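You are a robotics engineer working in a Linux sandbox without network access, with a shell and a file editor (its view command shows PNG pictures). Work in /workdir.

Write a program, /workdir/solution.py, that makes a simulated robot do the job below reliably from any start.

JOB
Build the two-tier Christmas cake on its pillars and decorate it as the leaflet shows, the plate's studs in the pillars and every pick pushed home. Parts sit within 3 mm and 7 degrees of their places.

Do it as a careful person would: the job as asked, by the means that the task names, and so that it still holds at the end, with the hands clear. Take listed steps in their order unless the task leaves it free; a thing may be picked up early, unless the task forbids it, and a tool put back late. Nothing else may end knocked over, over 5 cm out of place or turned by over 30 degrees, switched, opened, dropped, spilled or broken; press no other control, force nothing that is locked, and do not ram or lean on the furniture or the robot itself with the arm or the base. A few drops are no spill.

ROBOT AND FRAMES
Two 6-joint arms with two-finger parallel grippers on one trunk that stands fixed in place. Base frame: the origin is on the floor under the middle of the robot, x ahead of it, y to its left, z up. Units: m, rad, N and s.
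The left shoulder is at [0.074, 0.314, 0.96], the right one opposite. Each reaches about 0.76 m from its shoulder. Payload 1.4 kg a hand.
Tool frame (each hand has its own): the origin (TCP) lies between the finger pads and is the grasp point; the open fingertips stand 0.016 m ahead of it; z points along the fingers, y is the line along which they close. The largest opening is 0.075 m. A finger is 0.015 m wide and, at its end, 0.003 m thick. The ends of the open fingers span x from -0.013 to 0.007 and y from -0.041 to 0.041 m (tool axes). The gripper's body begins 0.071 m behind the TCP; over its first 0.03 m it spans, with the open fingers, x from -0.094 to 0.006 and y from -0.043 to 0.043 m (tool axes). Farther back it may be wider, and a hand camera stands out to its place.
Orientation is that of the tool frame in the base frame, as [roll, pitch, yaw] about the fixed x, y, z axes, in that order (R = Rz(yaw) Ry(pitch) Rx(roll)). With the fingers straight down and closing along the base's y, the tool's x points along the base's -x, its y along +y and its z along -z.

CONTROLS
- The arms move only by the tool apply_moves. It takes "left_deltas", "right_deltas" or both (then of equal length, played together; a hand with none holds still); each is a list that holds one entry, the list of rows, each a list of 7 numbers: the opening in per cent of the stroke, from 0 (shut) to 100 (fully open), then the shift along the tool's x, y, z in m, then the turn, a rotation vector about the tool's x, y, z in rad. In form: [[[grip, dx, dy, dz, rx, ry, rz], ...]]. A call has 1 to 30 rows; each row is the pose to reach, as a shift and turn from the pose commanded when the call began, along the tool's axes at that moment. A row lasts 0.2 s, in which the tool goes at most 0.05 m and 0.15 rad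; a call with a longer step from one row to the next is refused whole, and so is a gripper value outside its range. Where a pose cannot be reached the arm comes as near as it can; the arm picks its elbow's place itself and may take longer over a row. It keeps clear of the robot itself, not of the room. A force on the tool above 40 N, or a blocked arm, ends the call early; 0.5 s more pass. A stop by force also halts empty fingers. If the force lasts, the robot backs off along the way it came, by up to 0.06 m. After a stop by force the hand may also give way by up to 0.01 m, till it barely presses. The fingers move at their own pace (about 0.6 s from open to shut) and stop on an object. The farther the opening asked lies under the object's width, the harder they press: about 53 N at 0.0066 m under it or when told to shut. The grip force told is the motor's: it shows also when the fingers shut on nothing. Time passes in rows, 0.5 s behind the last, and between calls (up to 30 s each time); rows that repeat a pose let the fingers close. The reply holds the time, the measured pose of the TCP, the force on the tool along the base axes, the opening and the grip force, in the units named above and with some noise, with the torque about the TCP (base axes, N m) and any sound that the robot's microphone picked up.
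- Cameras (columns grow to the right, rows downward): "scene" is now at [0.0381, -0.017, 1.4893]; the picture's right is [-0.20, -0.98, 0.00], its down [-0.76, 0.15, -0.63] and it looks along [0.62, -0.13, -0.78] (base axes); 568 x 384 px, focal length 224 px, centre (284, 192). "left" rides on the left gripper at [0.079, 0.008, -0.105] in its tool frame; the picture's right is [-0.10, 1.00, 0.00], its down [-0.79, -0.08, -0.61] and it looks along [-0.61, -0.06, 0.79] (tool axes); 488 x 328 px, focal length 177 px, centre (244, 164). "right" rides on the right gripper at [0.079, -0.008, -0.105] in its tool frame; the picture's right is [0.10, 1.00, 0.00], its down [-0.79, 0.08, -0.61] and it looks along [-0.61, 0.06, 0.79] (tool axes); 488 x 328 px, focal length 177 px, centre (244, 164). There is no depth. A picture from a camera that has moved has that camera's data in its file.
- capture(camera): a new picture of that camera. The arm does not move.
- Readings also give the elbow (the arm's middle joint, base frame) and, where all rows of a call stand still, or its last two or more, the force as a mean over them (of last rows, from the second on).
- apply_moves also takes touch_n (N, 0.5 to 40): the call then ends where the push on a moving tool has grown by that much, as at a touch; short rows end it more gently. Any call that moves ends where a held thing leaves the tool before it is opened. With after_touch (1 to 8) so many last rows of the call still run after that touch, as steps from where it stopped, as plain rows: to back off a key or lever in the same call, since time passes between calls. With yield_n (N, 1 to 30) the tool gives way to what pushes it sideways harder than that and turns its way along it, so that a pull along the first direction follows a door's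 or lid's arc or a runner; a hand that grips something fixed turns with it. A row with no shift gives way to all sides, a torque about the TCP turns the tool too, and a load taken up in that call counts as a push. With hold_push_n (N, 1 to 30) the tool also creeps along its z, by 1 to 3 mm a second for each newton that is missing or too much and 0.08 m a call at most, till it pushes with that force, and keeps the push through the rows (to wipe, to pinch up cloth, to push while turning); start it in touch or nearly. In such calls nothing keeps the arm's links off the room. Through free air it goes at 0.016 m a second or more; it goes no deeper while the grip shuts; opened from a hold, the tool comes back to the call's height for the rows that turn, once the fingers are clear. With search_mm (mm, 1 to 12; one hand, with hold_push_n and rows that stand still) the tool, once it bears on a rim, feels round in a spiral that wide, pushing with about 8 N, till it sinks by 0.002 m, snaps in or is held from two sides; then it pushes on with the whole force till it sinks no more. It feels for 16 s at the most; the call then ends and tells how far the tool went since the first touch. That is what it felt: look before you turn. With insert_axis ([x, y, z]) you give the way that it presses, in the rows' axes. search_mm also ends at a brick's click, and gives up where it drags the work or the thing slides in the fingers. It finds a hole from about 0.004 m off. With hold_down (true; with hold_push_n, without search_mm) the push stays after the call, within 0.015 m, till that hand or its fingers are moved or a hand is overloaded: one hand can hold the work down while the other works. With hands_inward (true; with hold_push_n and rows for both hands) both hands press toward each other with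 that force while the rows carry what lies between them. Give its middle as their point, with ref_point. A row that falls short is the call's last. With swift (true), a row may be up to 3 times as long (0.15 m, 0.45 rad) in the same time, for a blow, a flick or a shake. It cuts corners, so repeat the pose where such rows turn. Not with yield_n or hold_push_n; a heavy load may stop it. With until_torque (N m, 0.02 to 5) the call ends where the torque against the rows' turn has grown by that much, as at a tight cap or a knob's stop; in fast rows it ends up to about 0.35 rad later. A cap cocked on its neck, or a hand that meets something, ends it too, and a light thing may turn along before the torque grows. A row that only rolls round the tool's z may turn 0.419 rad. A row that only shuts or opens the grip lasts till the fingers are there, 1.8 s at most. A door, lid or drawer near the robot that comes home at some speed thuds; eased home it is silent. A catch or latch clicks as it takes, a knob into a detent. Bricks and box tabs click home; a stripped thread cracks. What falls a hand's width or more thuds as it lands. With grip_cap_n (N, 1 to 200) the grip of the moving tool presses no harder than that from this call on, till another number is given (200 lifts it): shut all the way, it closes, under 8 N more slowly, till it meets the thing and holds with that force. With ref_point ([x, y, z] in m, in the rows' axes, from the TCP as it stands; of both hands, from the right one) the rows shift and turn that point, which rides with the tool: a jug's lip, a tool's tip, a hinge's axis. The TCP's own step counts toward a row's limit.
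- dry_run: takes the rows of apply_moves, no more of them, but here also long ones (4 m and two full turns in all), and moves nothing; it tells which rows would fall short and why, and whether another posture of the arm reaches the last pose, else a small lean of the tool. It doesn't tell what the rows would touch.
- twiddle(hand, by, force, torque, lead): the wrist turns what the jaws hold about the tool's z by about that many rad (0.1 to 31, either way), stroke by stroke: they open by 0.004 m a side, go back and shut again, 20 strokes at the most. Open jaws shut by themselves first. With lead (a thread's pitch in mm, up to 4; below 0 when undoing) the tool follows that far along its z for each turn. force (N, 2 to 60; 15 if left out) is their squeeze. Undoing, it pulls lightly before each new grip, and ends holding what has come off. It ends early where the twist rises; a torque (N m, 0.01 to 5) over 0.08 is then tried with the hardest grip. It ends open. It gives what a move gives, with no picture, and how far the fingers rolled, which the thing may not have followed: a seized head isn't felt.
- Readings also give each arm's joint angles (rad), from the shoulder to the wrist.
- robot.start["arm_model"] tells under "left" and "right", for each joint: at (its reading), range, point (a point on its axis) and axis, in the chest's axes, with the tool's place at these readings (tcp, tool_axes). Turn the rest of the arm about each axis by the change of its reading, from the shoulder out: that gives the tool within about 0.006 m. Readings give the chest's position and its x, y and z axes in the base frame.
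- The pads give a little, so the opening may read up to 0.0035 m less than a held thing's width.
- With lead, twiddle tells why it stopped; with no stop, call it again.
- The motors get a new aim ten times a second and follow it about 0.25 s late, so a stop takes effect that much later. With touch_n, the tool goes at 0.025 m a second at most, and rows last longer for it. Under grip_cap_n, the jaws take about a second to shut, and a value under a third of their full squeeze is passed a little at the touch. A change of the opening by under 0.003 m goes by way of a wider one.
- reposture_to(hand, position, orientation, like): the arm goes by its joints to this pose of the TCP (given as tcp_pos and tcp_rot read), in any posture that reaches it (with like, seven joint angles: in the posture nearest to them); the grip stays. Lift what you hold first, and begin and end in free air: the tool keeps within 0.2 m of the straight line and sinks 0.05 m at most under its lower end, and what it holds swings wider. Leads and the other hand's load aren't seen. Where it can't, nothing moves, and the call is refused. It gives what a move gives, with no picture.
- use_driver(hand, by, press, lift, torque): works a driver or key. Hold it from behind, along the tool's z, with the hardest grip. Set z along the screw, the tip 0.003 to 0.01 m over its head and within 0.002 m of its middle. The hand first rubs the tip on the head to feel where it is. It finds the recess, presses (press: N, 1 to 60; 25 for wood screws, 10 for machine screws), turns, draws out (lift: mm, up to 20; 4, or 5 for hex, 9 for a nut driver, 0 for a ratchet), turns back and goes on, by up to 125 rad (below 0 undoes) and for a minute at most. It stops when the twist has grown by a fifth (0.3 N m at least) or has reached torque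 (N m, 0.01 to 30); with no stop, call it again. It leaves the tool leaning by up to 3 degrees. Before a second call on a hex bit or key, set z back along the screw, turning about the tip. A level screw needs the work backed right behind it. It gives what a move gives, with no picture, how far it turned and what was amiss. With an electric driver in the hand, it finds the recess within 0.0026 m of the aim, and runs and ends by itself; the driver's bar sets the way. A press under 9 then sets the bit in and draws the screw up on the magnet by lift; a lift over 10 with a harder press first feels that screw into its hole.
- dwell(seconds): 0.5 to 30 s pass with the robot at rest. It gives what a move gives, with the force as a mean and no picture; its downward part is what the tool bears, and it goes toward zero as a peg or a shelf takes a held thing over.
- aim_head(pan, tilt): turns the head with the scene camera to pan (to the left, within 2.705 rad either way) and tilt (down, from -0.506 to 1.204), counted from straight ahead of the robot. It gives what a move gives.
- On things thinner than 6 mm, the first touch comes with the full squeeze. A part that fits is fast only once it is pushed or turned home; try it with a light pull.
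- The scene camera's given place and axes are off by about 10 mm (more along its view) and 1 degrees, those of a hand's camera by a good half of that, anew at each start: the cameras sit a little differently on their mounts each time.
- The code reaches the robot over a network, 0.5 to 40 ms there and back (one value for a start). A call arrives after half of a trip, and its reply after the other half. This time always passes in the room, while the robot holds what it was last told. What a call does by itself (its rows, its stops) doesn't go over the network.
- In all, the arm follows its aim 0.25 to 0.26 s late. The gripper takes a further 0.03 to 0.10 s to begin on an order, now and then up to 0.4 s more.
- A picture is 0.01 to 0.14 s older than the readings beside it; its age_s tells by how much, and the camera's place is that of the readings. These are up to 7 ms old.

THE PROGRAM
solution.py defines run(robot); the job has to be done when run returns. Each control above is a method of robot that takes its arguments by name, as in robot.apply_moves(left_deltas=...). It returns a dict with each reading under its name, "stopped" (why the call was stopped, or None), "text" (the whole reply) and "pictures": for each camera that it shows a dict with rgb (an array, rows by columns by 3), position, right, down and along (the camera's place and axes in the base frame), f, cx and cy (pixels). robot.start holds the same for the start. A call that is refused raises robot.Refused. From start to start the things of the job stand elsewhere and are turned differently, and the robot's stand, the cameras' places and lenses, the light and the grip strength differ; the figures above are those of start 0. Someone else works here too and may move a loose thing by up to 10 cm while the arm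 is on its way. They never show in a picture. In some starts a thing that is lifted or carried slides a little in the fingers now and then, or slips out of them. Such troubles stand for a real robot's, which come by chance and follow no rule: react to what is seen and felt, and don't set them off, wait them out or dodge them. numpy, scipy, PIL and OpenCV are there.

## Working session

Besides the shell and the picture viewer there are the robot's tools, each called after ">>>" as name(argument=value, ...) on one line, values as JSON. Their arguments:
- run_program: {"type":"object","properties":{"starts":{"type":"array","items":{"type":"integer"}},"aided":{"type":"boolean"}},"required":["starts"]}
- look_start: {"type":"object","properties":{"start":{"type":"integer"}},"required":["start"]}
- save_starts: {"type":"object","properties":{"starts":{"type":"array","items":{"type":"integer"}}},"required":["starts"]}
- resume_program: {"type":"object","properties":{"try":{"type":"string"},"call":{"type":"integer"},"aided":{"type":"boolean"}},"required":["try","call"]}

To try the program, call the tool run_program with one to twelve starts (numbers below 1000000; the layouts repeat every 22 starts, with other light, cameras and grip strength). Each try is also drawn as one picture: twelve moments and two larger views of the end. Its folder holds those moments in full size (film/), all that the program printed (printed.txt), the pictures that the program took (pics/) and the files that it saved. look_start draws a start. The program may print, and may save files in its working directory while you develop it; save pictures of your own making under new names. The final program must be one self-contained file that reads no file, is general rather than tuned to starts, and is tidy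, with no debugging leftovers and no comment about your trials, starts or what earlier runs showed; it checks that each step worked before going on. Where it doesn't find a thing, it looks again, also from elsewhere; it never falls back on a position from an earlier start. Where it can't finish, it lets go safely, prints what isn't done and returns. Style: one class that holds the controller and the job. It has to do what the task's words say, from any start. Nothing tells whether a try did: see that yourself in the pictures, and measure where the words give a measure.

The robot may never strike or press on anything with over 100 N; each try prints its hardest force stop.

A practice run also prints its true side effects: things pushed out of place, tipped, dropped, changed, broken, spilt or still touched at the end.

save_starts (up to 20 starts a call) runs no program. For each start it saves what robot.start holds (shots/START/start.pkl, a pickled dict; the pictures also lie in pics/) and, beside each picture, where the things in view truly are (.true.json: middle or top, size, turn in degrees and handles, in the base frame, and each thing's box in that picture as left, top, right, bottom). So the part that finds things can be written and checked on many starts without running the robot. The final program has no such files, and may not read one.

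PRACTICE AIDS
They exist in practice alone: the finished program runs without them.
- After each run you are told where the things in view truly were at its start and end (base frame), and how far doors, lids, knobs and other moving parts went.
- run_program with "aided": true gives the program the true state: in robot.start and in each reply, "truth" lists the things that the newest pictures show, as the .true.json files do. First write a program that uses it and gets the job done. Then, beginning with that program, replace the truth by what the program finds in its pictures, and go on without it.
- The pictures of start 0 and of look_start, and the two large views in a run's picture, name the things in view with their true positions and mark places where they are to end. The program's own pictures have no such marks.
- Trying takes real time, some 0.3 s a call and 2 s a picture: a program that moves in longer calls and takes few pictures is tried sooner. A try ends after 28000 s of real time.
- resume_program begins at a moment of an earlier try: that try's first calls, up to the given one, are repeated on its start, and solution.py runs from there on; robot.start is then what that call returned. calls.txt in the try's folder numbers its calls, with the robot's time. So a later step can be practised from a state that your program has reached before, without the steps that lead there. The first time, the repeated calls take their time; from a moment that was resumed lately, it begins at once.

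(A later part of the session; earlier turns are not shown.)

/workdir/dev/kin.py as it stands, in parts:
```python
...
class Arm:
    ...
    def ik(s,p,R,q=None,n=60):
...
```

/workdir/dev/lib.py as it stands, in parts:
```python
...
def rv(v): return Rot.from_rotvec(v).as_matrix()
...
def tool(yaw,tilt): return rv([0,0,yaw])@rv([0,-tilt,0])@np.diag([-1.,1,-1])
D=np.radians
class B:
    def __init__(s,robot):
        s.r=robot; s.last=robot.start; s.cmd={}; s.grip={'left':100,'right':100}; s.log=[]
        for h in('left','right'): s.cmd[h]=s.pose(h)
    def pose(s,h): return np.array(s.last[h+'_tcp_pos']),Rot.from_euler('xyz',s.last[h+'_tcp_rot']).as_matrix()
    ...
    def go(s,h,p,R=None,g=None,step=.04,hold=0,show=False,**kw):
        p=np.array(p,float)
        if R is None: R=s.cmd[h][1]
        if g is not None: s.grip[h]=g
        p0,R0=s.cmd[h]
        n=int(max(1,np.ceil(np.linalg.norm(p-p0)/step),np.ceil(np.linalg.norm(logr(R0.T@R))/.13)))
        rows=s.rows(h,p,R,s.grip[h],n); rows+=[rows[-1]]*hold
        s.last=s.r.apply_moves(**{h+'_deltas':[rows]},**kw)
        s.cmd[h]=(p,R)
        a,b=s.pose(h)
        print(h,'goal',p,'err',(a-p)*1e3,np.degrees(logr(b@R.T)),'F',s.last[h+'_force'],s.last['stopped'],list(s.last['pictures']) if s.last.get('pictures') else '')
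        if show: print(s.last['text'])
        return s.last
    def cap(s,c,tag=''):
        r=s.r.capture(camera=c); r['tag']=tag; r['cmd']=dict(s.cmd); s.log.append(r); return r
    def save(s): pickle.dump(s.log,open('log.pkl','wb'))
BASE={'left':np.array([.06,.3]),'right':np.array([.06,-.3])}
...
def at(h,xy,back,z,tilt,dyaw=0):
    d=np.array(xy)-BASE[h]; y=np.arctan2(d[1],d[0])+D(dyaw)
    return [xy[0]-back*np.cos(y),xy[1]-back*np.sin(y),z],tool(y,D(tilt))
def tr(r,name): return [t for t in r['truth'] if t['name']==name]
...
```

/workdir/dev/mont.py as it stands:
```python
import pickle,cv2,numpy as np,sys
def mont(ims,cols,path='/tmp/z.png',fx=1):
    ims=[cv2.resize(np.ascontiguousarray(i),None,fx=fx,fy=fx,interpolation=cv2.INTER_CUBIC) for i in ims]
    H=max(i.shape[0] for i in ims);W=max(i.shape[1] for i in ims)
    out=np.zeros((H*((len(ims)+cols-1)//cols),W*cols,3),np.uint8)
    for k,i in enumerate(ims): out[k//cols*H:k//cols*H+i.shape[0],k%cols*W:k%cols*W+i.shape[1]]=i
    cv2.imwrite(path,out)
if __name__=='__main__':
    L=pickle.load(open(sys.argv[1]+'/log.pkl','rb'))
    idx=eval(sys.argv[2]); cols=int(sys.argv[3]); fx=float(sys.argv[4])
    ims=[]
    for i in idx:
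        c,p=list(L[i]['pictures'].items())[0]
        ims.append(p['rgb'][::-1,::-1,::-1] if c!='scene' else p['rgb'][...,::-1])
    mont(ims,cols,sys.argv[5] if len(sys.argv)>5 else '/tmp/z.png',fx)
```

View /tmp/b.png

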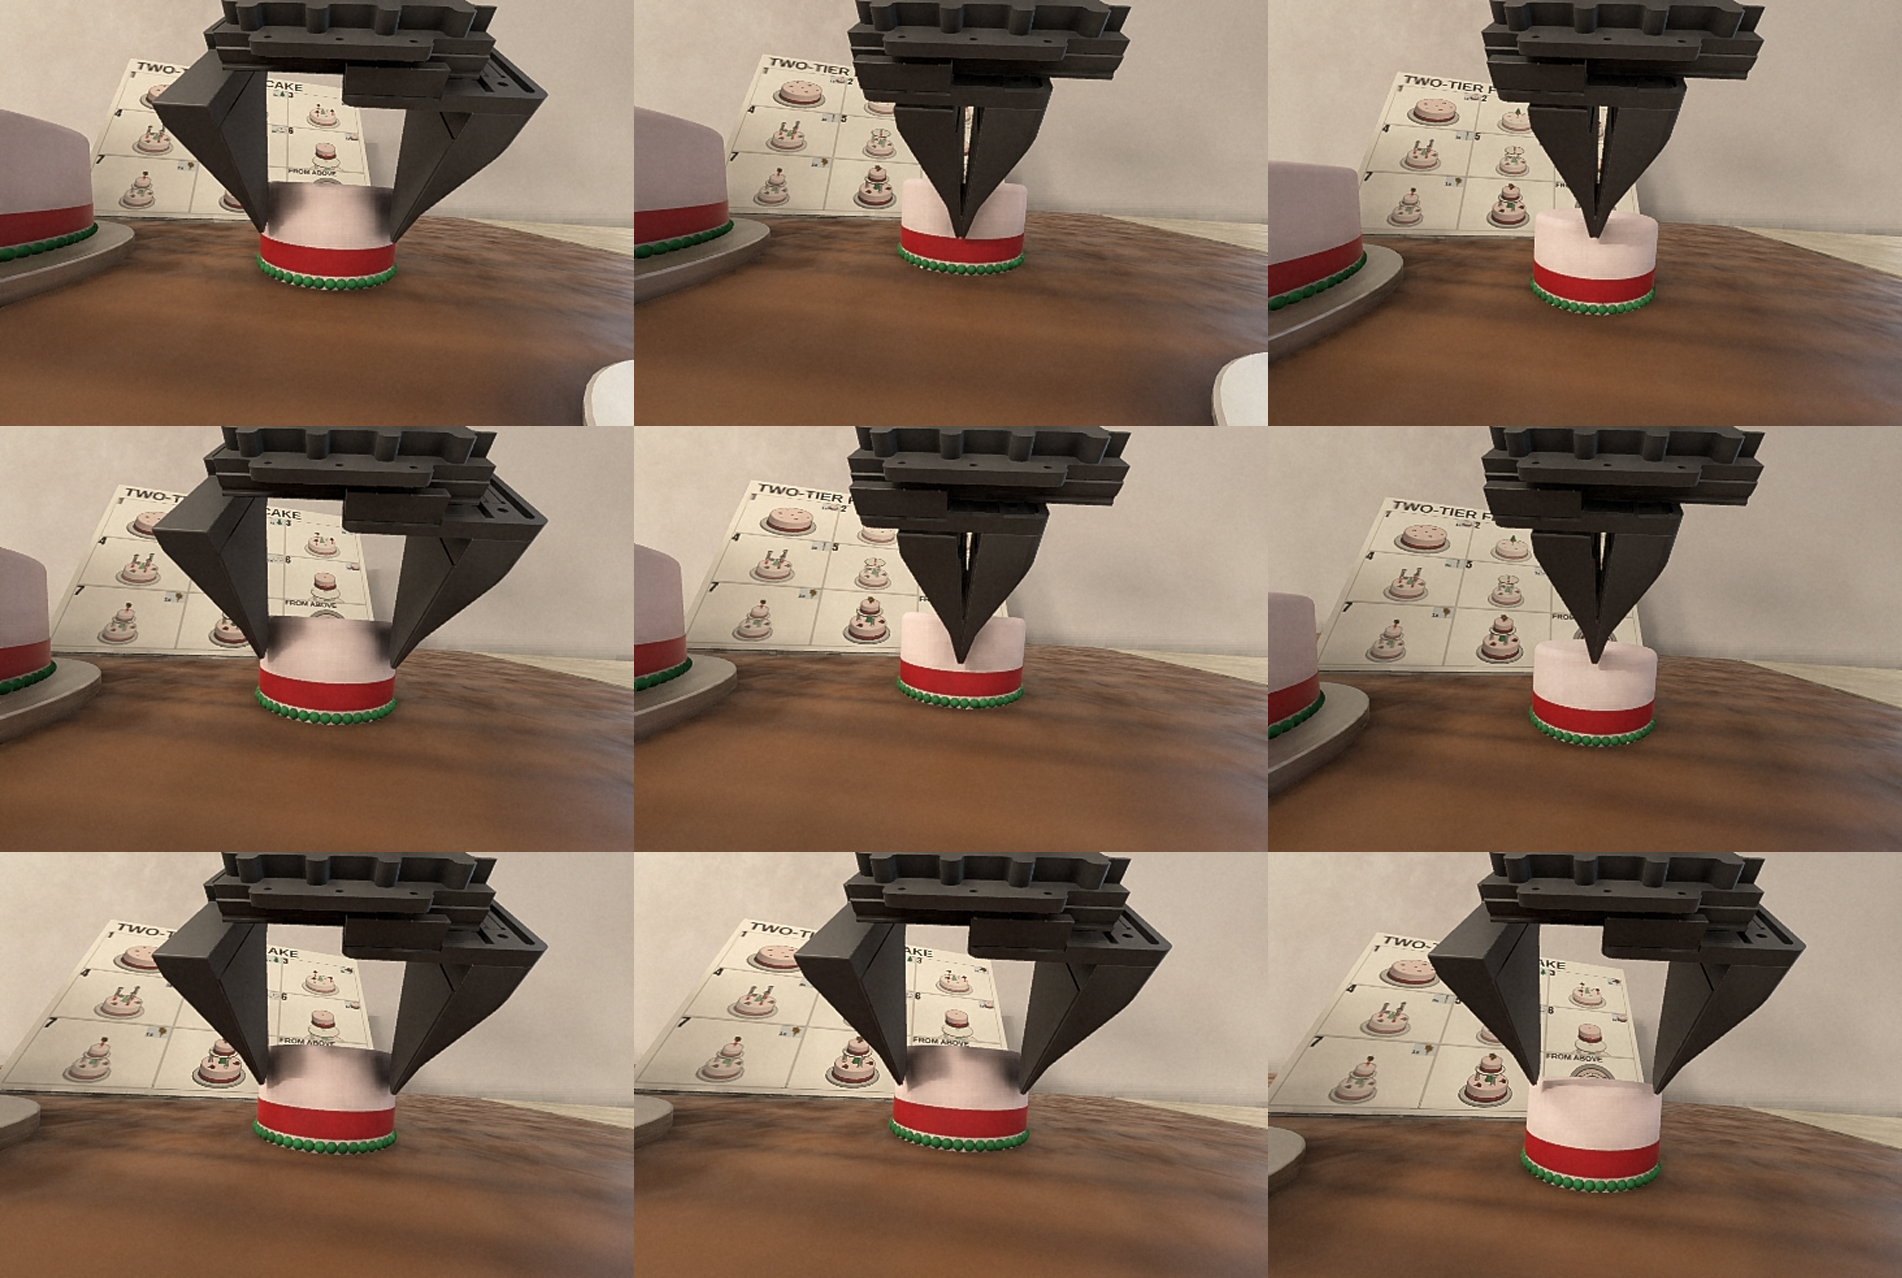

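```bash
cd /workdir; cat > /tmp/a.py <<'E'
import pickle,numpy as np,cv2,sys,json
sys.path.insert(0,'dev')
from mont import mont
ims=[]
for s in [0,1,2,3,5,6,8,11,13,14,17,19]:
    st=pickle.load(open(f'shots/{s}/start.pkl','rb'))
    p=st['pictures']['scene']
    X,Y=np.meshgrid(np.arange(1.05,.25,-.002),np.arange(.7,-.75,-.002),indexing='ij')
    P=np.stack([X,Y,0*X+.74],-1)-p['position']
    z=P@p['along'];u=P@p['right']/z*p['f']+p['cx'];v=P@p['down']/z*p['f']+p['cy']
    im=cv2.remap(p['rgb'][...,::-1].copy(),u.astype('f4'),v.astype('f4'),cv2.INTER_LINEAR)
    for x in (.3,.35,.4): cv2.line(im,(0,int((1.05-x)/.002)),(30,int((1.05-x)/.002)),(0,255,0),1);cv2.line(im,(350,int((1.05-x)/.002)),(380,int((1.05-x)/.002)),(0,255,0),1);cv2.line(im,(620,int((1.05-x)/.002)),(650,int((1.05-x)/.002)),(0,255,0),1)
    cv2.putText(im,str(s),(10,20),0,.7,(0,255,255),2)
    ims.append(im)
mont(ims,3,'/tmp/z.png',.85)
E
python3 /tmp/a.py
```

```text
(no output)
```

View /tmp/z.png

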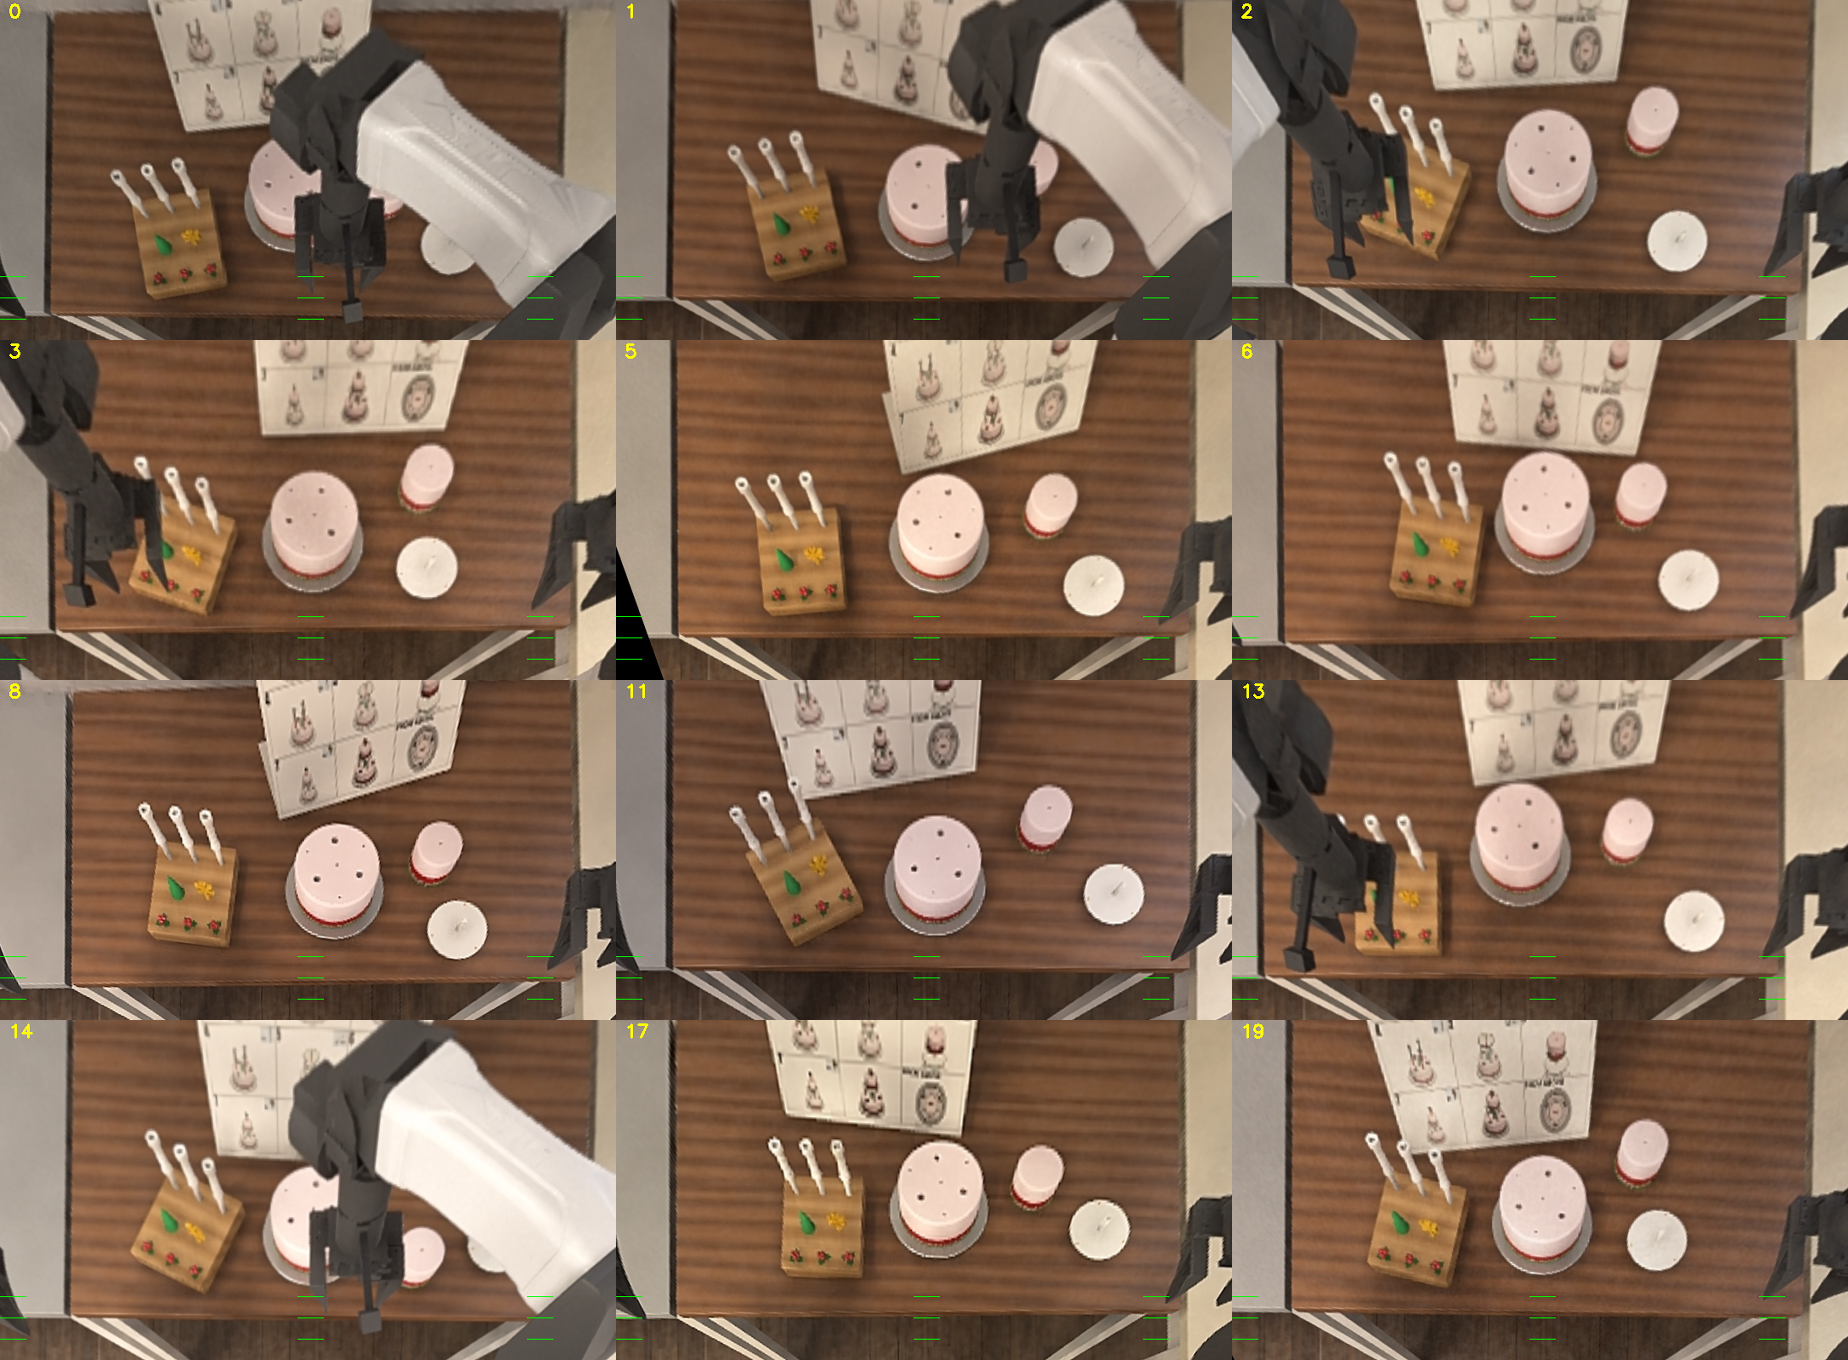

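```bash
cd /workdir; sed -n '/^def rodr/,/^def tool/p' dev/kin.py | head -n -1 >> dev/lib.py
python3 - <<'E'
s=open('/workdir/dev/lib.py').read()
s=s.replace("        a,b=s.pose(h)\n        print(","        a,b=s.pose(h)\n        s.moves.append((h,p,R,{k:v for k,v in s.last.items() if k not in('pictures','truth')}))\n        if s.verbose: print(")
s=s.replace("s.log=[]","s.log=[]; s.moves=[]; s.verbose=False")
s=s.replace("r['tag']=tag;","r['tag']=tag; r['read']={k:v for k,v in s.last.items() if k not in('pictures','truth')};")
s=s.replace("pickle.dump(s.log,open('log.pkl','wb'))","pickle.dump(s.log,open('log.pkl','wb')); pickle.dump((s.r.start,s.moves),open('moves.pkl','wb'))")
open('/workdir/dev/lib.py','w').write(s)
E
cat dev/lib.py > solution.py; cat >> solution.py <<'E'
def run(robot):
    b=B(robot); rng=np.random.default_rng(1)
    c=np.array(tr(robot.start,'large fruit cake')[0]['centre'][:2])
    park={'left':([.25,.45,1.02],tool(0,0)),'right':([.25,-.45,1.02],tool(0,0))}
    for h in park: b.go(h,*park[h])
    b.cap('scene')
    for h in park:
        A=Arm(robot.start['arm_model'][h]); n=0
        d=c-BASE[h]; yaw0=np.arctan2(d[1],d[0])
        b.go(h,*at(h,c,.2,1.02,20))
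        while n<30:
            az=yaw0+D(rng.uniform(-55,55)); el=D(rng.uniform(22,65)); dist=rng.uniform(.19,.33)
            cam=np.r_[c,.82]-dist*np.array([np.cos(el)*np.cos(az),np.cos(el)*np.sin(az),-np.sin(el)])
            tilt=np.pi/2-el-D(37.7)+D(rng.uniform(10,25))
            R=tool(az+D(rng.uniform(-12,12)),tilt)@rv([0,0,D(rng.uniform(-25,25))])
            p=cam-R@[.079,0,-.105]
            if p[2]<.875 or cam[2]<.89: continue
            if p[1]>.12 and p[2]<.95: continue
            q,e=A.ik(p,R,np.array([yaw0*A.ax[0][2],1,2,1,1.57,0]))
            if e>1e-3 or q[2]>2.65 or (np.minimum(q-A.lim[:,0],A.lim[:,1]-q)<.15).any(): continue
            b.go(h,p,R,hold=1); b.cap(h); n+=1
            if n%6==0:
                for k in range(4):
                    b.go(h,b.cmd[h][0]+rng.normal(0,.003,3),hold=1)
                b.cap(h)
        b.go(h,*at(h,c,.2,1.02,20))
        for g in (75,50,25,0):
            b.go(h,b.cmd[h][0],g=g); b.cap(h,'grip')
        b.go(h,*park[h],g=100)
    b.save()
E
```

```text
(no output)
```

>>> run_program(starts=[5,3,13], aided=true)

```text
start 5: the program ran to its end; ended at 188 s after 195 calls; force stops 0; side effects: none; picture: runs/007_start5/film.png
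truly, at the start (base frame, m): large fruit cake middle [0.564, -0.054, 0.783], turned -108.0 degrees; cake pillar middle [0.577, 0.324, 0.817], turned -85.0 degrees; holly pick middle [0.431, 0.306, 0.773], turned -85.0 degrees; cake pillar middle [0.582, 0.264, 0.817], turned -85.0 degrees; holly pick middle [0.435, 0.248, 0.773], turned -45.0 degrees; cake pillar middle [0.587, 0.204, 0.817], turned -85.0 degrees; holly pick middle [0.438, 0.189, 0.773], turned -5.0 degrees; sugar fir tree middle [0.498, 0.287, 0.792], turned -85.0 degrees; separator plate middle [0.463, -0.41, 0.763], turned -98.0 degrees; small fruit cake middle [0.627, -0.3, 0.77], turned -74.0 degrees; snowflake topper middle [0.504, 0.217, 0.789], turned -85.0 degrees; pillar block middle [0.512, 0.258, 0.758], turned -85.0 degrees
truly, at the end (base frame, m): large fruit cake middle [0.564, -0.054, 0.783], turned -108.0 degrees; cake pillar middle [0.577, 0.324, 0.817], turned -85.0 degrees; holly pick middle [0.431, 0.306, 0.773], turned -85.0 degrees; cake pillar middle [0.582, 0.264, 0.817], turned -85.0 degrees; holly pick middle [0.435, 0.248, 0.773], turned -45.0 degrees; cake pillar middle [0.587, 0.204, 0.817], turned -85.0 degrees; holly pick middle [0.438, 0.189, 0.773], turned -5.0 degrees; sugar fir tree middle [0.498, 0.287, 0.792], turned -85.0 degrees; separator plate middle [0.463, -0.41, 0.763], turned -98.0 degrees; small fruit cake middle [0.627, -0.3, 0.77], turned -74.0 degrees; snowflake topper middle [0.504, 0.217, 0.789], turned -85.0 degrees; pillar block middle [0.512, 0.258, 0.758], turned -85.0 degrees

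start 3: the program ran to its end; ended at 183 s after 195 calls; force stops 0; side effects: none; picture: runs/007_start3/film.png
truly, at the start (base frame, m): large fruit cake middle [0.551, -0.042, 0.783], turned -107.0 degrees; cake pillar middle [0.598, 0.283, 0.817], turned -109.0 degrees; holly pick middle [0.458, 0.327, 0.773], turned -109.0 degrees; cake pillar middle [0.578, 0.226, 0.817], turned -109.0 degrees; holly pick middle [0.438, 0.272, 0.773], turned -69.0 degrees; cake pillar middle [0.559, 0.17, 0.817], turned -109.0 degrees; holly pick middle [0.417, 0.217, 0.773], turned -29.0 degrees; sugar fir tree middle [0.511, 0.282, 0.792], turned -109.0 degrees; separator plate middle [0.488, -0.303, 0.763], turned -106.0 degrees; small fruit cake middle [0.671, -0.292, 0.77], turned -128.0 degrees; snowflake topper middle [0.488, 0.215, 0.789], turned -109.0 degrees; pillar block middle [0.512, 0.249, 0.758], turned -109.0 degrees
truly, at the end (base frame, m): large fruit cake middle [0.551, -0.042, 0.783], turned -107.0 degrees; cake pillar middle [0.598, 0.283, 0.817], turned -109.0 degrees; holly pick middle [0.458, 0.327, 0.773], turned -109.0 degrees; cake pillar middle [0.578, 0.226, 0.817], turned -109.0 degrees; holly pick middle [0.438, 0.272, 0.773], turned -69.0 degrees; cake pillar middle [0.559, 0.17, 0.817], turned -109.0 degrees; holly pick middle [0.417, 0.217, 0.773], turned -29.0 degrees; sugar fir tree middle [0.511, 0.282, 0.792], turned -109.0 degrees; separator plate middle [0.488, -0.303, 0.763], turned -106.0 degrees; small fruit cake middle [0.671, -0.292, 0.77], turned -128.0 degrees; snowflake topper middle [0.488, 0.215, 0.789], turned -109.0 degrees; pillar block middle [0.512, 0.249, 0.758], turned -109.0 degrees

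start 13: the program ran to its end; ended at 184 s after 195 calls; force stops 0; side effects: none; picture: runs/007_start13/film.png
truly, at the start (base frame, m): large fruit cake middle [0.627, 0.015, 0.783], turned -112.0 degrees; holly pick middle [0.431, 0.344, 0.773], turned -90.0 degrees; cake pillar middle [0.578, 0.288, 0.817], turned -90.0 degrees; holly pick middle [0.431, 0.286, 0.773], turned -50.0 degrees; cake pillar middle [0.578, 0.228, 0.817], turned -90.0 degrees; holly pick middle [0.429, 0.227, 0.773], turned -10.0 degrees; sugar fir tree middle [0.496, 0.319, 0.792], turned -90.0 degrees; separator plate middle [0.476, -0.385, 0.763], turned -55.0 degrees; small fruit cake middle [0.661, -0.222, 0.77], turned -98.0 degrees; snowflake topper middle [0.496, 0.249, 0.789], turned -90.0 degrees; pillar block middle [0.508, 0.289, 0.758], turned -90.0 degrees
truly, at the end (base frame, m): large fruit cake middle [0.627, 0.015, 0.783], turned -112.0 degrees; cake pillar middle [0.578, 0.348, 0.817], turned -90.0 degrees; holly pick middle [0.431, 0.344, 0.773], turned -90.0 degrees; cake pillar middle [0.578, 0.288, 0.817], turned -90.0 degrees; holly pick middle [0.431, 0.286, 0.773], turned -50.0 degrees; cake pillar middle [0.578, 0.228, 0.817], turned -90.0 degrees; holly pick middle [0.429, 0.227, 0.773], turned -10.0 degrees; sugar fir tree middle [0.496, 0.319, 0.792], turned -90.0 degrees; separator plate middle [0.476, -0.385, 0.763], turned -55.0 degrees; small fruit cake middle [0.661, -0.222, 0.77], turned -98.0 degrees; snowflake topper middle [0.496, 0.249, 0.789], turned -90.0 degrees; pillar block middle [0.508, 0.289, 0.758], turned -90.0 degrees
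```

```bash
cd /workdir; ls runs; python3 dev/mont.py runs/008_start3 "range(1,61,5)" 4 1 /tmp/b.png
```

```text
002_start1
003_start5
004_start5
005_start5
006_start5
007_start13
007_start3
007_start5Traceback (most recent call last):
  File "/workdir/dev/mont.py", line 9, in <module>
    L=pickle.load(open(sys.argv[1]+'/log.pkl','rb'))
                  ~~~~^^^^^^^^^^^^^^^^^^^^^^^^^^^^^
FileNotFoundError: [Errno 2] No such file or directory: 'runs/008_start3/log.pkl'
```

View /tmp/b.png

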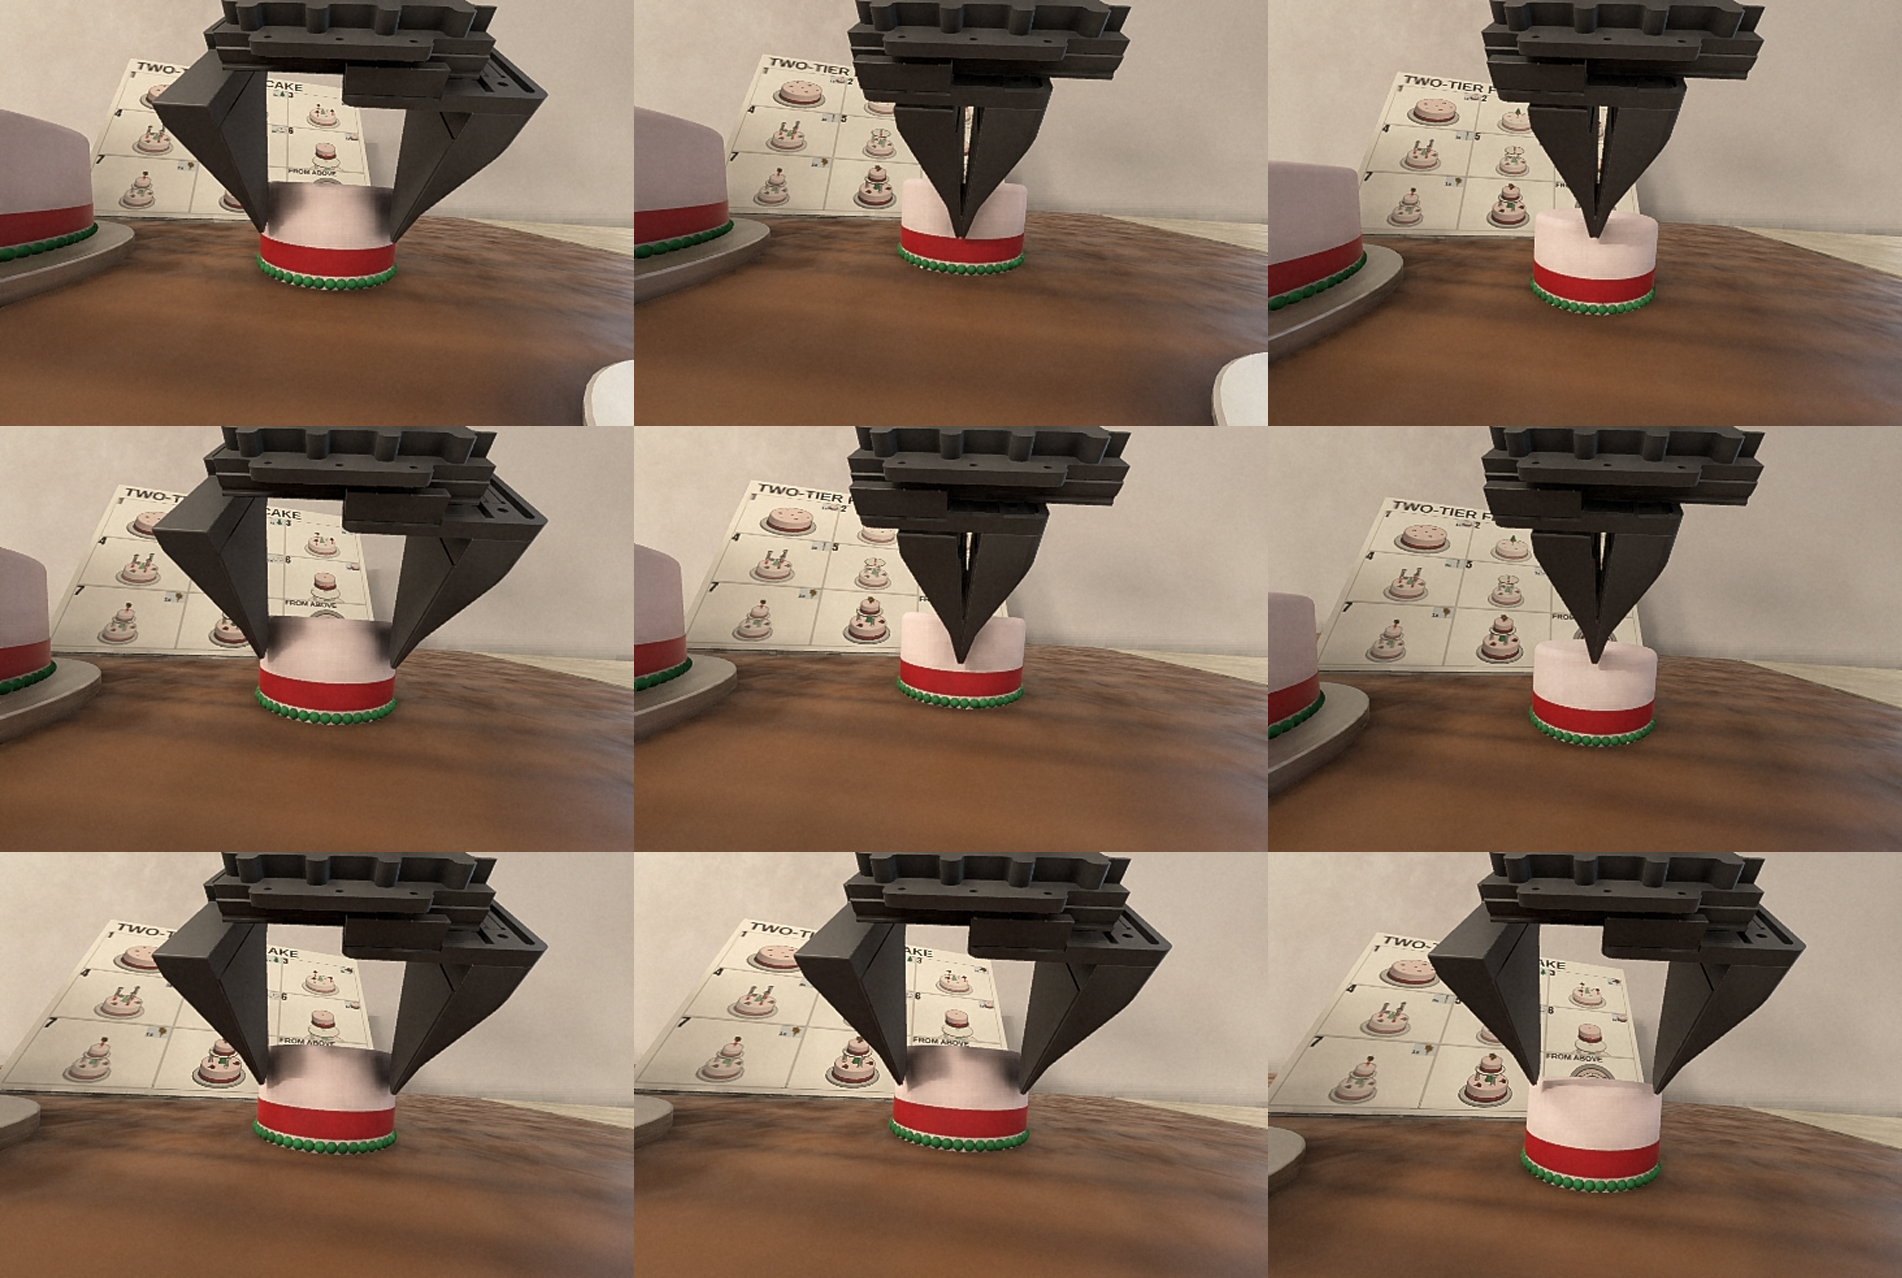

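```bash
cd /workdir; cat > /tmp/a.py <<'E'
import pickle,numpy as np,sys
sys.path.insert(0,'dev')
from lib import *
st,M=pickle.load(open('runs/007_start3/moves.pkl','rb'))
h='right'
A=Arm(st['arm_model'][h]); prev=None
for hh,p,R,r in M:
    if hh!=h: continue
    q=np.array(r[h+'_joint angles'])[[0,1,3,4,5,6]]
    qr,_=A.ik(np.array(r[h+'_tcp_pos']),Rot.from_euler('xyz',r[h+'_tcp_rot']).as_matrix(),q)
    qc,e=A.ik(p,R,q)
    if prev is not None: print(np.round((qc-prev)*1e3).astype(int),'err',np.round((qr-qc)*1e3,1),'rd',np.round((qr-q)*1e3,1),r[h+'_force'])
    prev=qc
E
python3 /tmp/a.py | head -40
```

```text
[1054  139 -156 -332    0  570] err [ 8.5 -3.1  4.1  9.1 -7.  -1.2] rd [ 0.3 -0.5 -1.6 -1.4 -0.2  0.8] [-1.6, -0.7, -0.8]
[ 101  273  -42 -345   95  -21] err [ 0.9  1.3  2.4  7.7 -9.   7.1] rd [ 0.8  0.2  0.5 -1.3  1.  -1.4] [-2.4, -2.3, -1.0]
[ -77  412 -513  200    1  245] err [  2.6  -3.5   5.3 -17.4  -6.1 -10.2] rd [-0.7  0.4 -0.3 -1.4 -0.8 -0.9] [-3.0, -2.0, 0.2]
[  -75  -196   109    50  -306 -1027] err [  1.6   4.9  -2.  -10.1  11.3  12.1] rd [-0.6 -2.2  2.6 -2.7 -1.4  1. ] [-0.6, -0.3, -0.8]
[  79 -453  935 -795  469 1281] err [ -1.1   3.7  -2.9  11.8 -11.9 -14. ] rd [-0.4  0.1 -0.5  1.1 -0.1 -0.3] [2.8, 1.5, -0.2]
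[  -6   23 -335  415 -242 -743] err [ -0.3  -5.1   6.7 -16.6   9.2  11.3] rd [-0.   0.6 -2.3  1.5  0.7  0.6] [-2.4, -1.7, -0.6]
[-366  372 -339  223 -596 -664] err [ -0.1 -11.1  16.5 -21.5  14.1  15.2] rd [ 0.1 -1.2  2.7 -2.5 -0.4  0. ] [-4.1, 0.9, 0.1]
[ 1 -3 11 -8  0  1] err [ 0.1 -6.5  3.4 -4.7  8.9  8.5] rd [-0.2  0.3  0.3  1.3 -0.5  1. ] [0.6, 0.6, 0.7]
[  0 -10  14  -3   0  -1] err [ 0.1  1.7  3.3 -3.   8.6  8.9] rd [ 0.3 -1.   2.5 -2.5 -0.9  0.8] [2.4, 0.3, 0.0]
[ -1  23 -52  31   0  -2] err [ -0.9  -6.3   7.8 -11.7   8.    7.4] rd [-0.1 -0.4 -0.3 -1.7 -0.   0.7] [-3.1, -0.1, -0.9]
[ -1  23 -56  34   0  -1] err [ -1.4  -8.4  10.  -10.4   7.1   4.6] rd [ 0.3 -0.6  1.7 -0.5 -1.3  0.8] [-4.2, 0.4, -1.0]
[ 503   19  221 -460  685  678] err [  2.3 -10.2   9.9   5.  -13.5 -13.2] rd [ 1.3 -0.  -1.2  1.   1.6  0.5] [-0.3, -0.1, 0.6]
[ 111   46 -295  387  268  668] err [  0.1  -4.5   8.8 -17.2 -11.4 -12.2] rd [ 0.   2.2 -2.4  1.8  1.5  0.2] [-1.9, -2.1, 0.2]
[ -216     4   149  -121  -533 -1132] err [ 1.6  1.8 -2.7 -9.1 12.1 15.4] rd [-0.7  1.  -1.1  1.5 -0.2  0.7] [-3.1, -1.3, -0.4]
[ 116 -359  352  -77  535 1213] err [ -0.8   0.9   5.9 -19.7 -11.8 -12.5] rd [-0.1 -1.3  3.6 -0.6 -1.   0.5] [2.2, 0.3, 0.4]
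[-209  508 -839  484 -283  105] err [ -1.7 -19.   31.4 -37.2  13.  -11.2] rd [-0.5 -2.4  3.  -2.6  0.5  1.2] [-4.1, -2.2, -1.7]
[    6  -416   721  -403  -394 -1487] err [ 2.5  4.4  0.9  4.  10.6 15.3] rd [-0.7 -0.6  1.9 -1.  -0.7  0.2] [1.1, 1.5, 0.0]
[ -1   9 -22  13   0  -1] err [ 1.8 -2.9  6.4 -8.5  8.6  7.9] rd [-0.3 -0.2  0.9 -0.3  0.  -0. ] [-1.8, -0.8, -1.0]
[10 -8  5  0  4  9] err [-2.1  3.5  4.  -7.8  4.8 -0.4] rd [-0.7 -0.8  0.5  0.5 -0.8 -0.3] [2.2, 1.0, 0.4]
[ 15 -13  -8  17   6  14] err [  0.1   2.3  11.7 -20.1  -1.2  -4.2] rd [-0.2 -0.9  0.   0.3 -0.4  1.3] [0.7, 0.0, -1.0]
[  3 -10  -3  12   1   3] err [ -0.7   2.7   9.4 -17.5  -2.4  -6.9] rd [-0.1 -1.3  0.1  0.5 -0.3 -0.6] [1.2, 0.6, -1.6]
[  98   35  241 -608  276  567] err [ -1.3  -6.    1.8  12.8 -12.8 -14.5] rd [ 0.7  0.6 -0.4 -0.5  0.9  0.4] [-0.6, -0.4, 1.3]
[-261   -6 -217  528 -329 -575] err [ -2.4  -8.4  12.1 -23.1  13.4   9.4] rd [-0.8 -0.   1.  -0.3  0.6 -0.1] [-2.7, 0.0, -0.3]
[ 309  364 -684  529  702 1740] err [ -0.1 -10.1  11.4 -18.1 -11.4 -14.4] rd [ 0.1 -1.2 -0.1 -0.3 -1.2 -0.3] [-3.8, -1.9, -1.6]
[ -393  -100   235  -346  -840 -1410] err [  0.5  -2.3   0.7 -16.9  16.   16.2] rd [-0.9 -0.9  1.9 -1.1 -0.5 -0. ] [-3.7, -0.2, -0.6]
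[ 314  199 -368  354  708 1514] err [ 4.2 -4.  -2.6 -7.9 -6.1 -8.7] rd [ 0.9 -2.3  2.8 -1.4  0.8  0.9] [-4.5, -2.9, -1.7]
[ 203 -233  607 -642  248 -579] err [ -0.7   3.6   3.7   7.  -10.9   7.4] rd [-0.5 -2.7  3.5 -3.8 -0.9 -0.1] [2.7, 2.5, -0.5]
[-5  6 -1 -7 -3 -5] err [ 1.6 -0.3  5.   3.6 -6.2  6.3] rd [-0.  -0.9  0.9 -2.1 -0.7 -0.8] [0.8, 2.2, -0.5]
[ 6 -2  8 -3  3  6] err [-0.9  2.7  6.7  2.4 -8.3  1.2] rd [ 0.4  1.6  0.2  1.1  0.2 -0.3] [3.2, 1.9, 0.1]
[ -3  42 -69  25  -2  -3] err [  1.  -10.6  15.3 -21.   -7.    2.6] rd [-0.8 -2.2  4.2 -2.5 -1.1 -1.8] [-2.7, -2.7, -1.1]
[ 9 17 -7 -6  5  9] err [ -0.8  -9.6  14.  -11.6  -6.4  -2.5] rd [ 1.4 -0.1  0.9  0.8  0.3  1.8] [-3.0, -2.8, -0.7]
[-273   48 -267  490 -371  222] err [  2.5  -5.5   8.  -16.3  11.8  -6.7] rd [ 0.2 -1.6  1.4 -1.3  0.1  1.2] [-4.3, -1.8, -1.1]
[ -328  -380   553  -438  -595 -1165] err [-1.7 -5.6 16.  -8.2  6.6  8. ] rd [-0.3  0.3  0.3 -2.2 -0.6  0.8] [0.4, 0.8, -0.4]
[371 -12  62 -98 494 494] err [ -2.5  -6.7   4.9   1.6 -19.2 -16.4] rd [-0.1 -0.7  1.2  0.4 -0.5  0.8] [-2.5, -1.0, -0.4]
[ 113  338 -847  761  251  433] err [  1.5 -13.5  21.  -30.   -9.8 -12.8] rd [ 0.1 -2.9  4.  -2.6 -0.4 -2.2] [-2.9, -3.5, -1.8]
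[ 103 -438  806 -524  252  186] err [ -1.    2.    5.1  13.6 -17.5 -10.4] rd [ 0.2  0.5  0.3 -0.7 -0.4  0.3] [1.6, 1.3, 0.0]
[-162  180  181 -663 -398 -498] err [ 1.3 -2.   0.7 14.7 14.5 11.4] rd [-0.8 -0.   2.2 -2.6  0.4 -1.5] [-1.8, -1.0, 0.6]
[  3  23 -38  16   2   2] err [ 2.8 -2.   1.8 -3.9 11.5  7.4] rd [ 0.4 -0.1  1.9 -2.5  0.3  0.5] [-1.8, -1.8, -0.4]
[  3   1  14 -14   2   2] err [ 1.8 -1.2 -6.9 10.7  9.3  4.5] rd [ 0.3 -0.7  0.1 -0.1  0.2 -0.4] [-0.5, -0.6, 0.9]
[-1  0 -7  7 -1 -1] err [ 3.2 -0.8 -2.   5.5 10.3  5.5] rd [ 0.8 -0.3 -1.9  1.5  0.5 -0.1] [-1.1, -1.3, 0.4]
```

```bash
cd /workdir; cat > /tmp/a.py <<'E'
import pickle,numpy as np,sys,cv2
sys.path.insert(0,'dev')
from mont import mont
L=pickle.load(open('runs/004_start5/log.pkl','rb'))
def g(i): return list(L[i]['pictures'].values())[0]['rgb'][::-1,::-1,::-1]
ims=[g(5)[150:328,150:360],g(8)[150:328,150:360],g(11)[150:328,130:370],g(16)[110:288,100:330],g(17)[150:328,140:370],g(16)[130:308,200:430]]
mont(ims,3,'/tmp/z.png',2.7)
E
python3 /tmp/a.py
```

```text
(no output)
```

View /tmp/z.png

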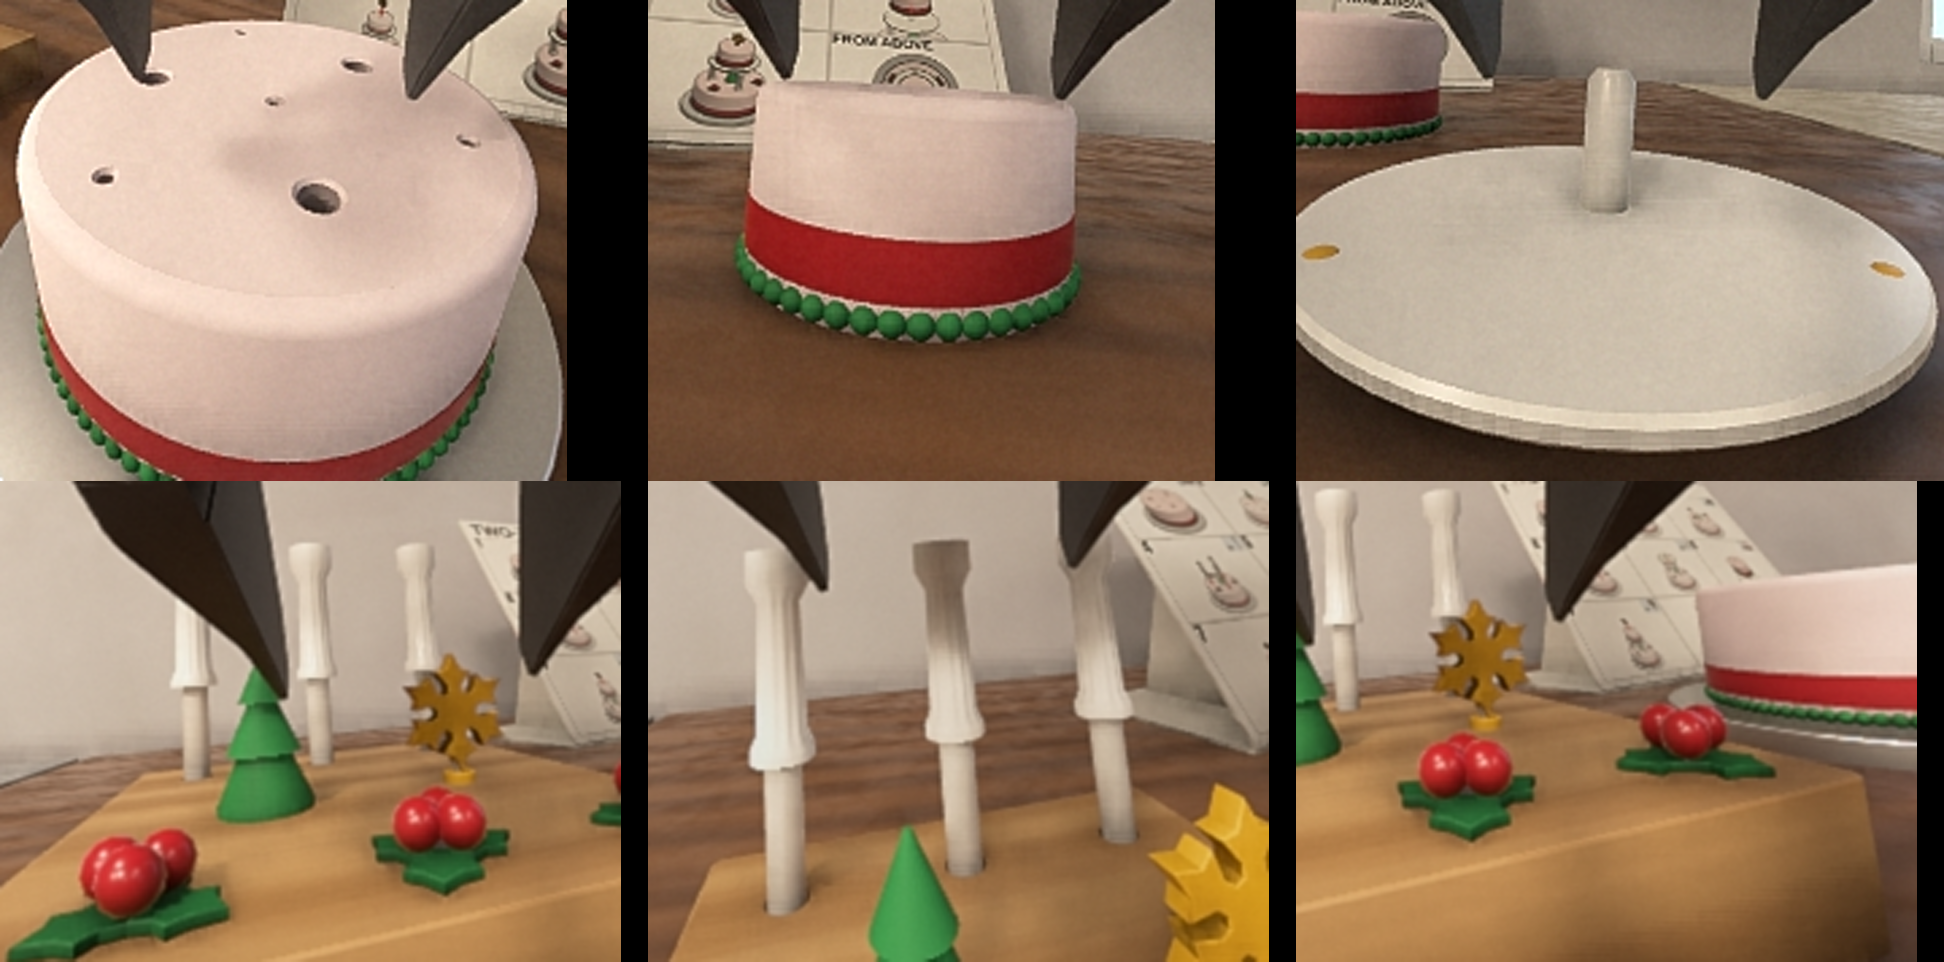

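```bash
cd /workdir; cat > /tmp/a.py <<'E'
import pickle,numpy as np,cv2,sys,json
np.set_printoptions(precision=2,suppress=True,linewidth=220)
for s in range(20):
    st=pickle.load(open(f'shots/{s}/start.pkl','rb'))
    p=st['pictures']['scene']; im=p['rgb'].astype(float)
    T=json.load(open(f'shots/{s}/pics/000_scene.true.json'))['things']
    out=''
    for n,sel in (('large fruit cake',lambda c:c.sum(1)),('separator plate',lambda c:c.sum(1)),('pillar block',None),('sugar fir tree',lambda c:c[:,1]-c[:,0]),('snowflake topper',lambda c:c[:,1]-c[:,2]),('holly pick',lambda c:c[:,0]-c[:,1])):
        t=[t for t in T if t['name']==n]
        if not t: out+=' '*22; continue
        l,u,r,d=t[0]['box']; c=im[u:d+1,l:r+1].reshape(-1,3)
        if sel: c=c[np.argsort(-sel(c))[:max(3,len(c)//8)]]
        m=np.median(c,0); out+='%4d %5.2f %5.2f     |'%(m.max(),(m[0]-m[1])/(m[0]+m[1]),(m[1]-m[2])/(m[1]+m[2]))
    print('%2d'%s,out)
E
python3 /tmp/a.py; python3 dev/mont.py runs/007_start3 "list(range(1,31,5))+list(range(41,71,5))" 4 .8 /tmp/b.png
```

```text
 0  211  0.07  0.03     | 201  0.03  0.04     | 122  0.16  0.25     | 116 -0.39  0.32     | 165  0.17  0.62     | 113  0.40  0.11     |
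 1  217  0.07  0.04     | 196  0.03  0.04     | 122  0.17  0.26     |  99 -0.38  0.33     | 157  0.19  0.66     | 134  0.43  0.10     |Traceback (most recent call last):
  File "/tmp/a.py", line 11, in <module>
    l,u,r,d=t[0]['box']; c=im[u:d+1,l:r+1].reshape(-1,3)
            ~~~~^^^^^^^
KeyError: 'box'
```

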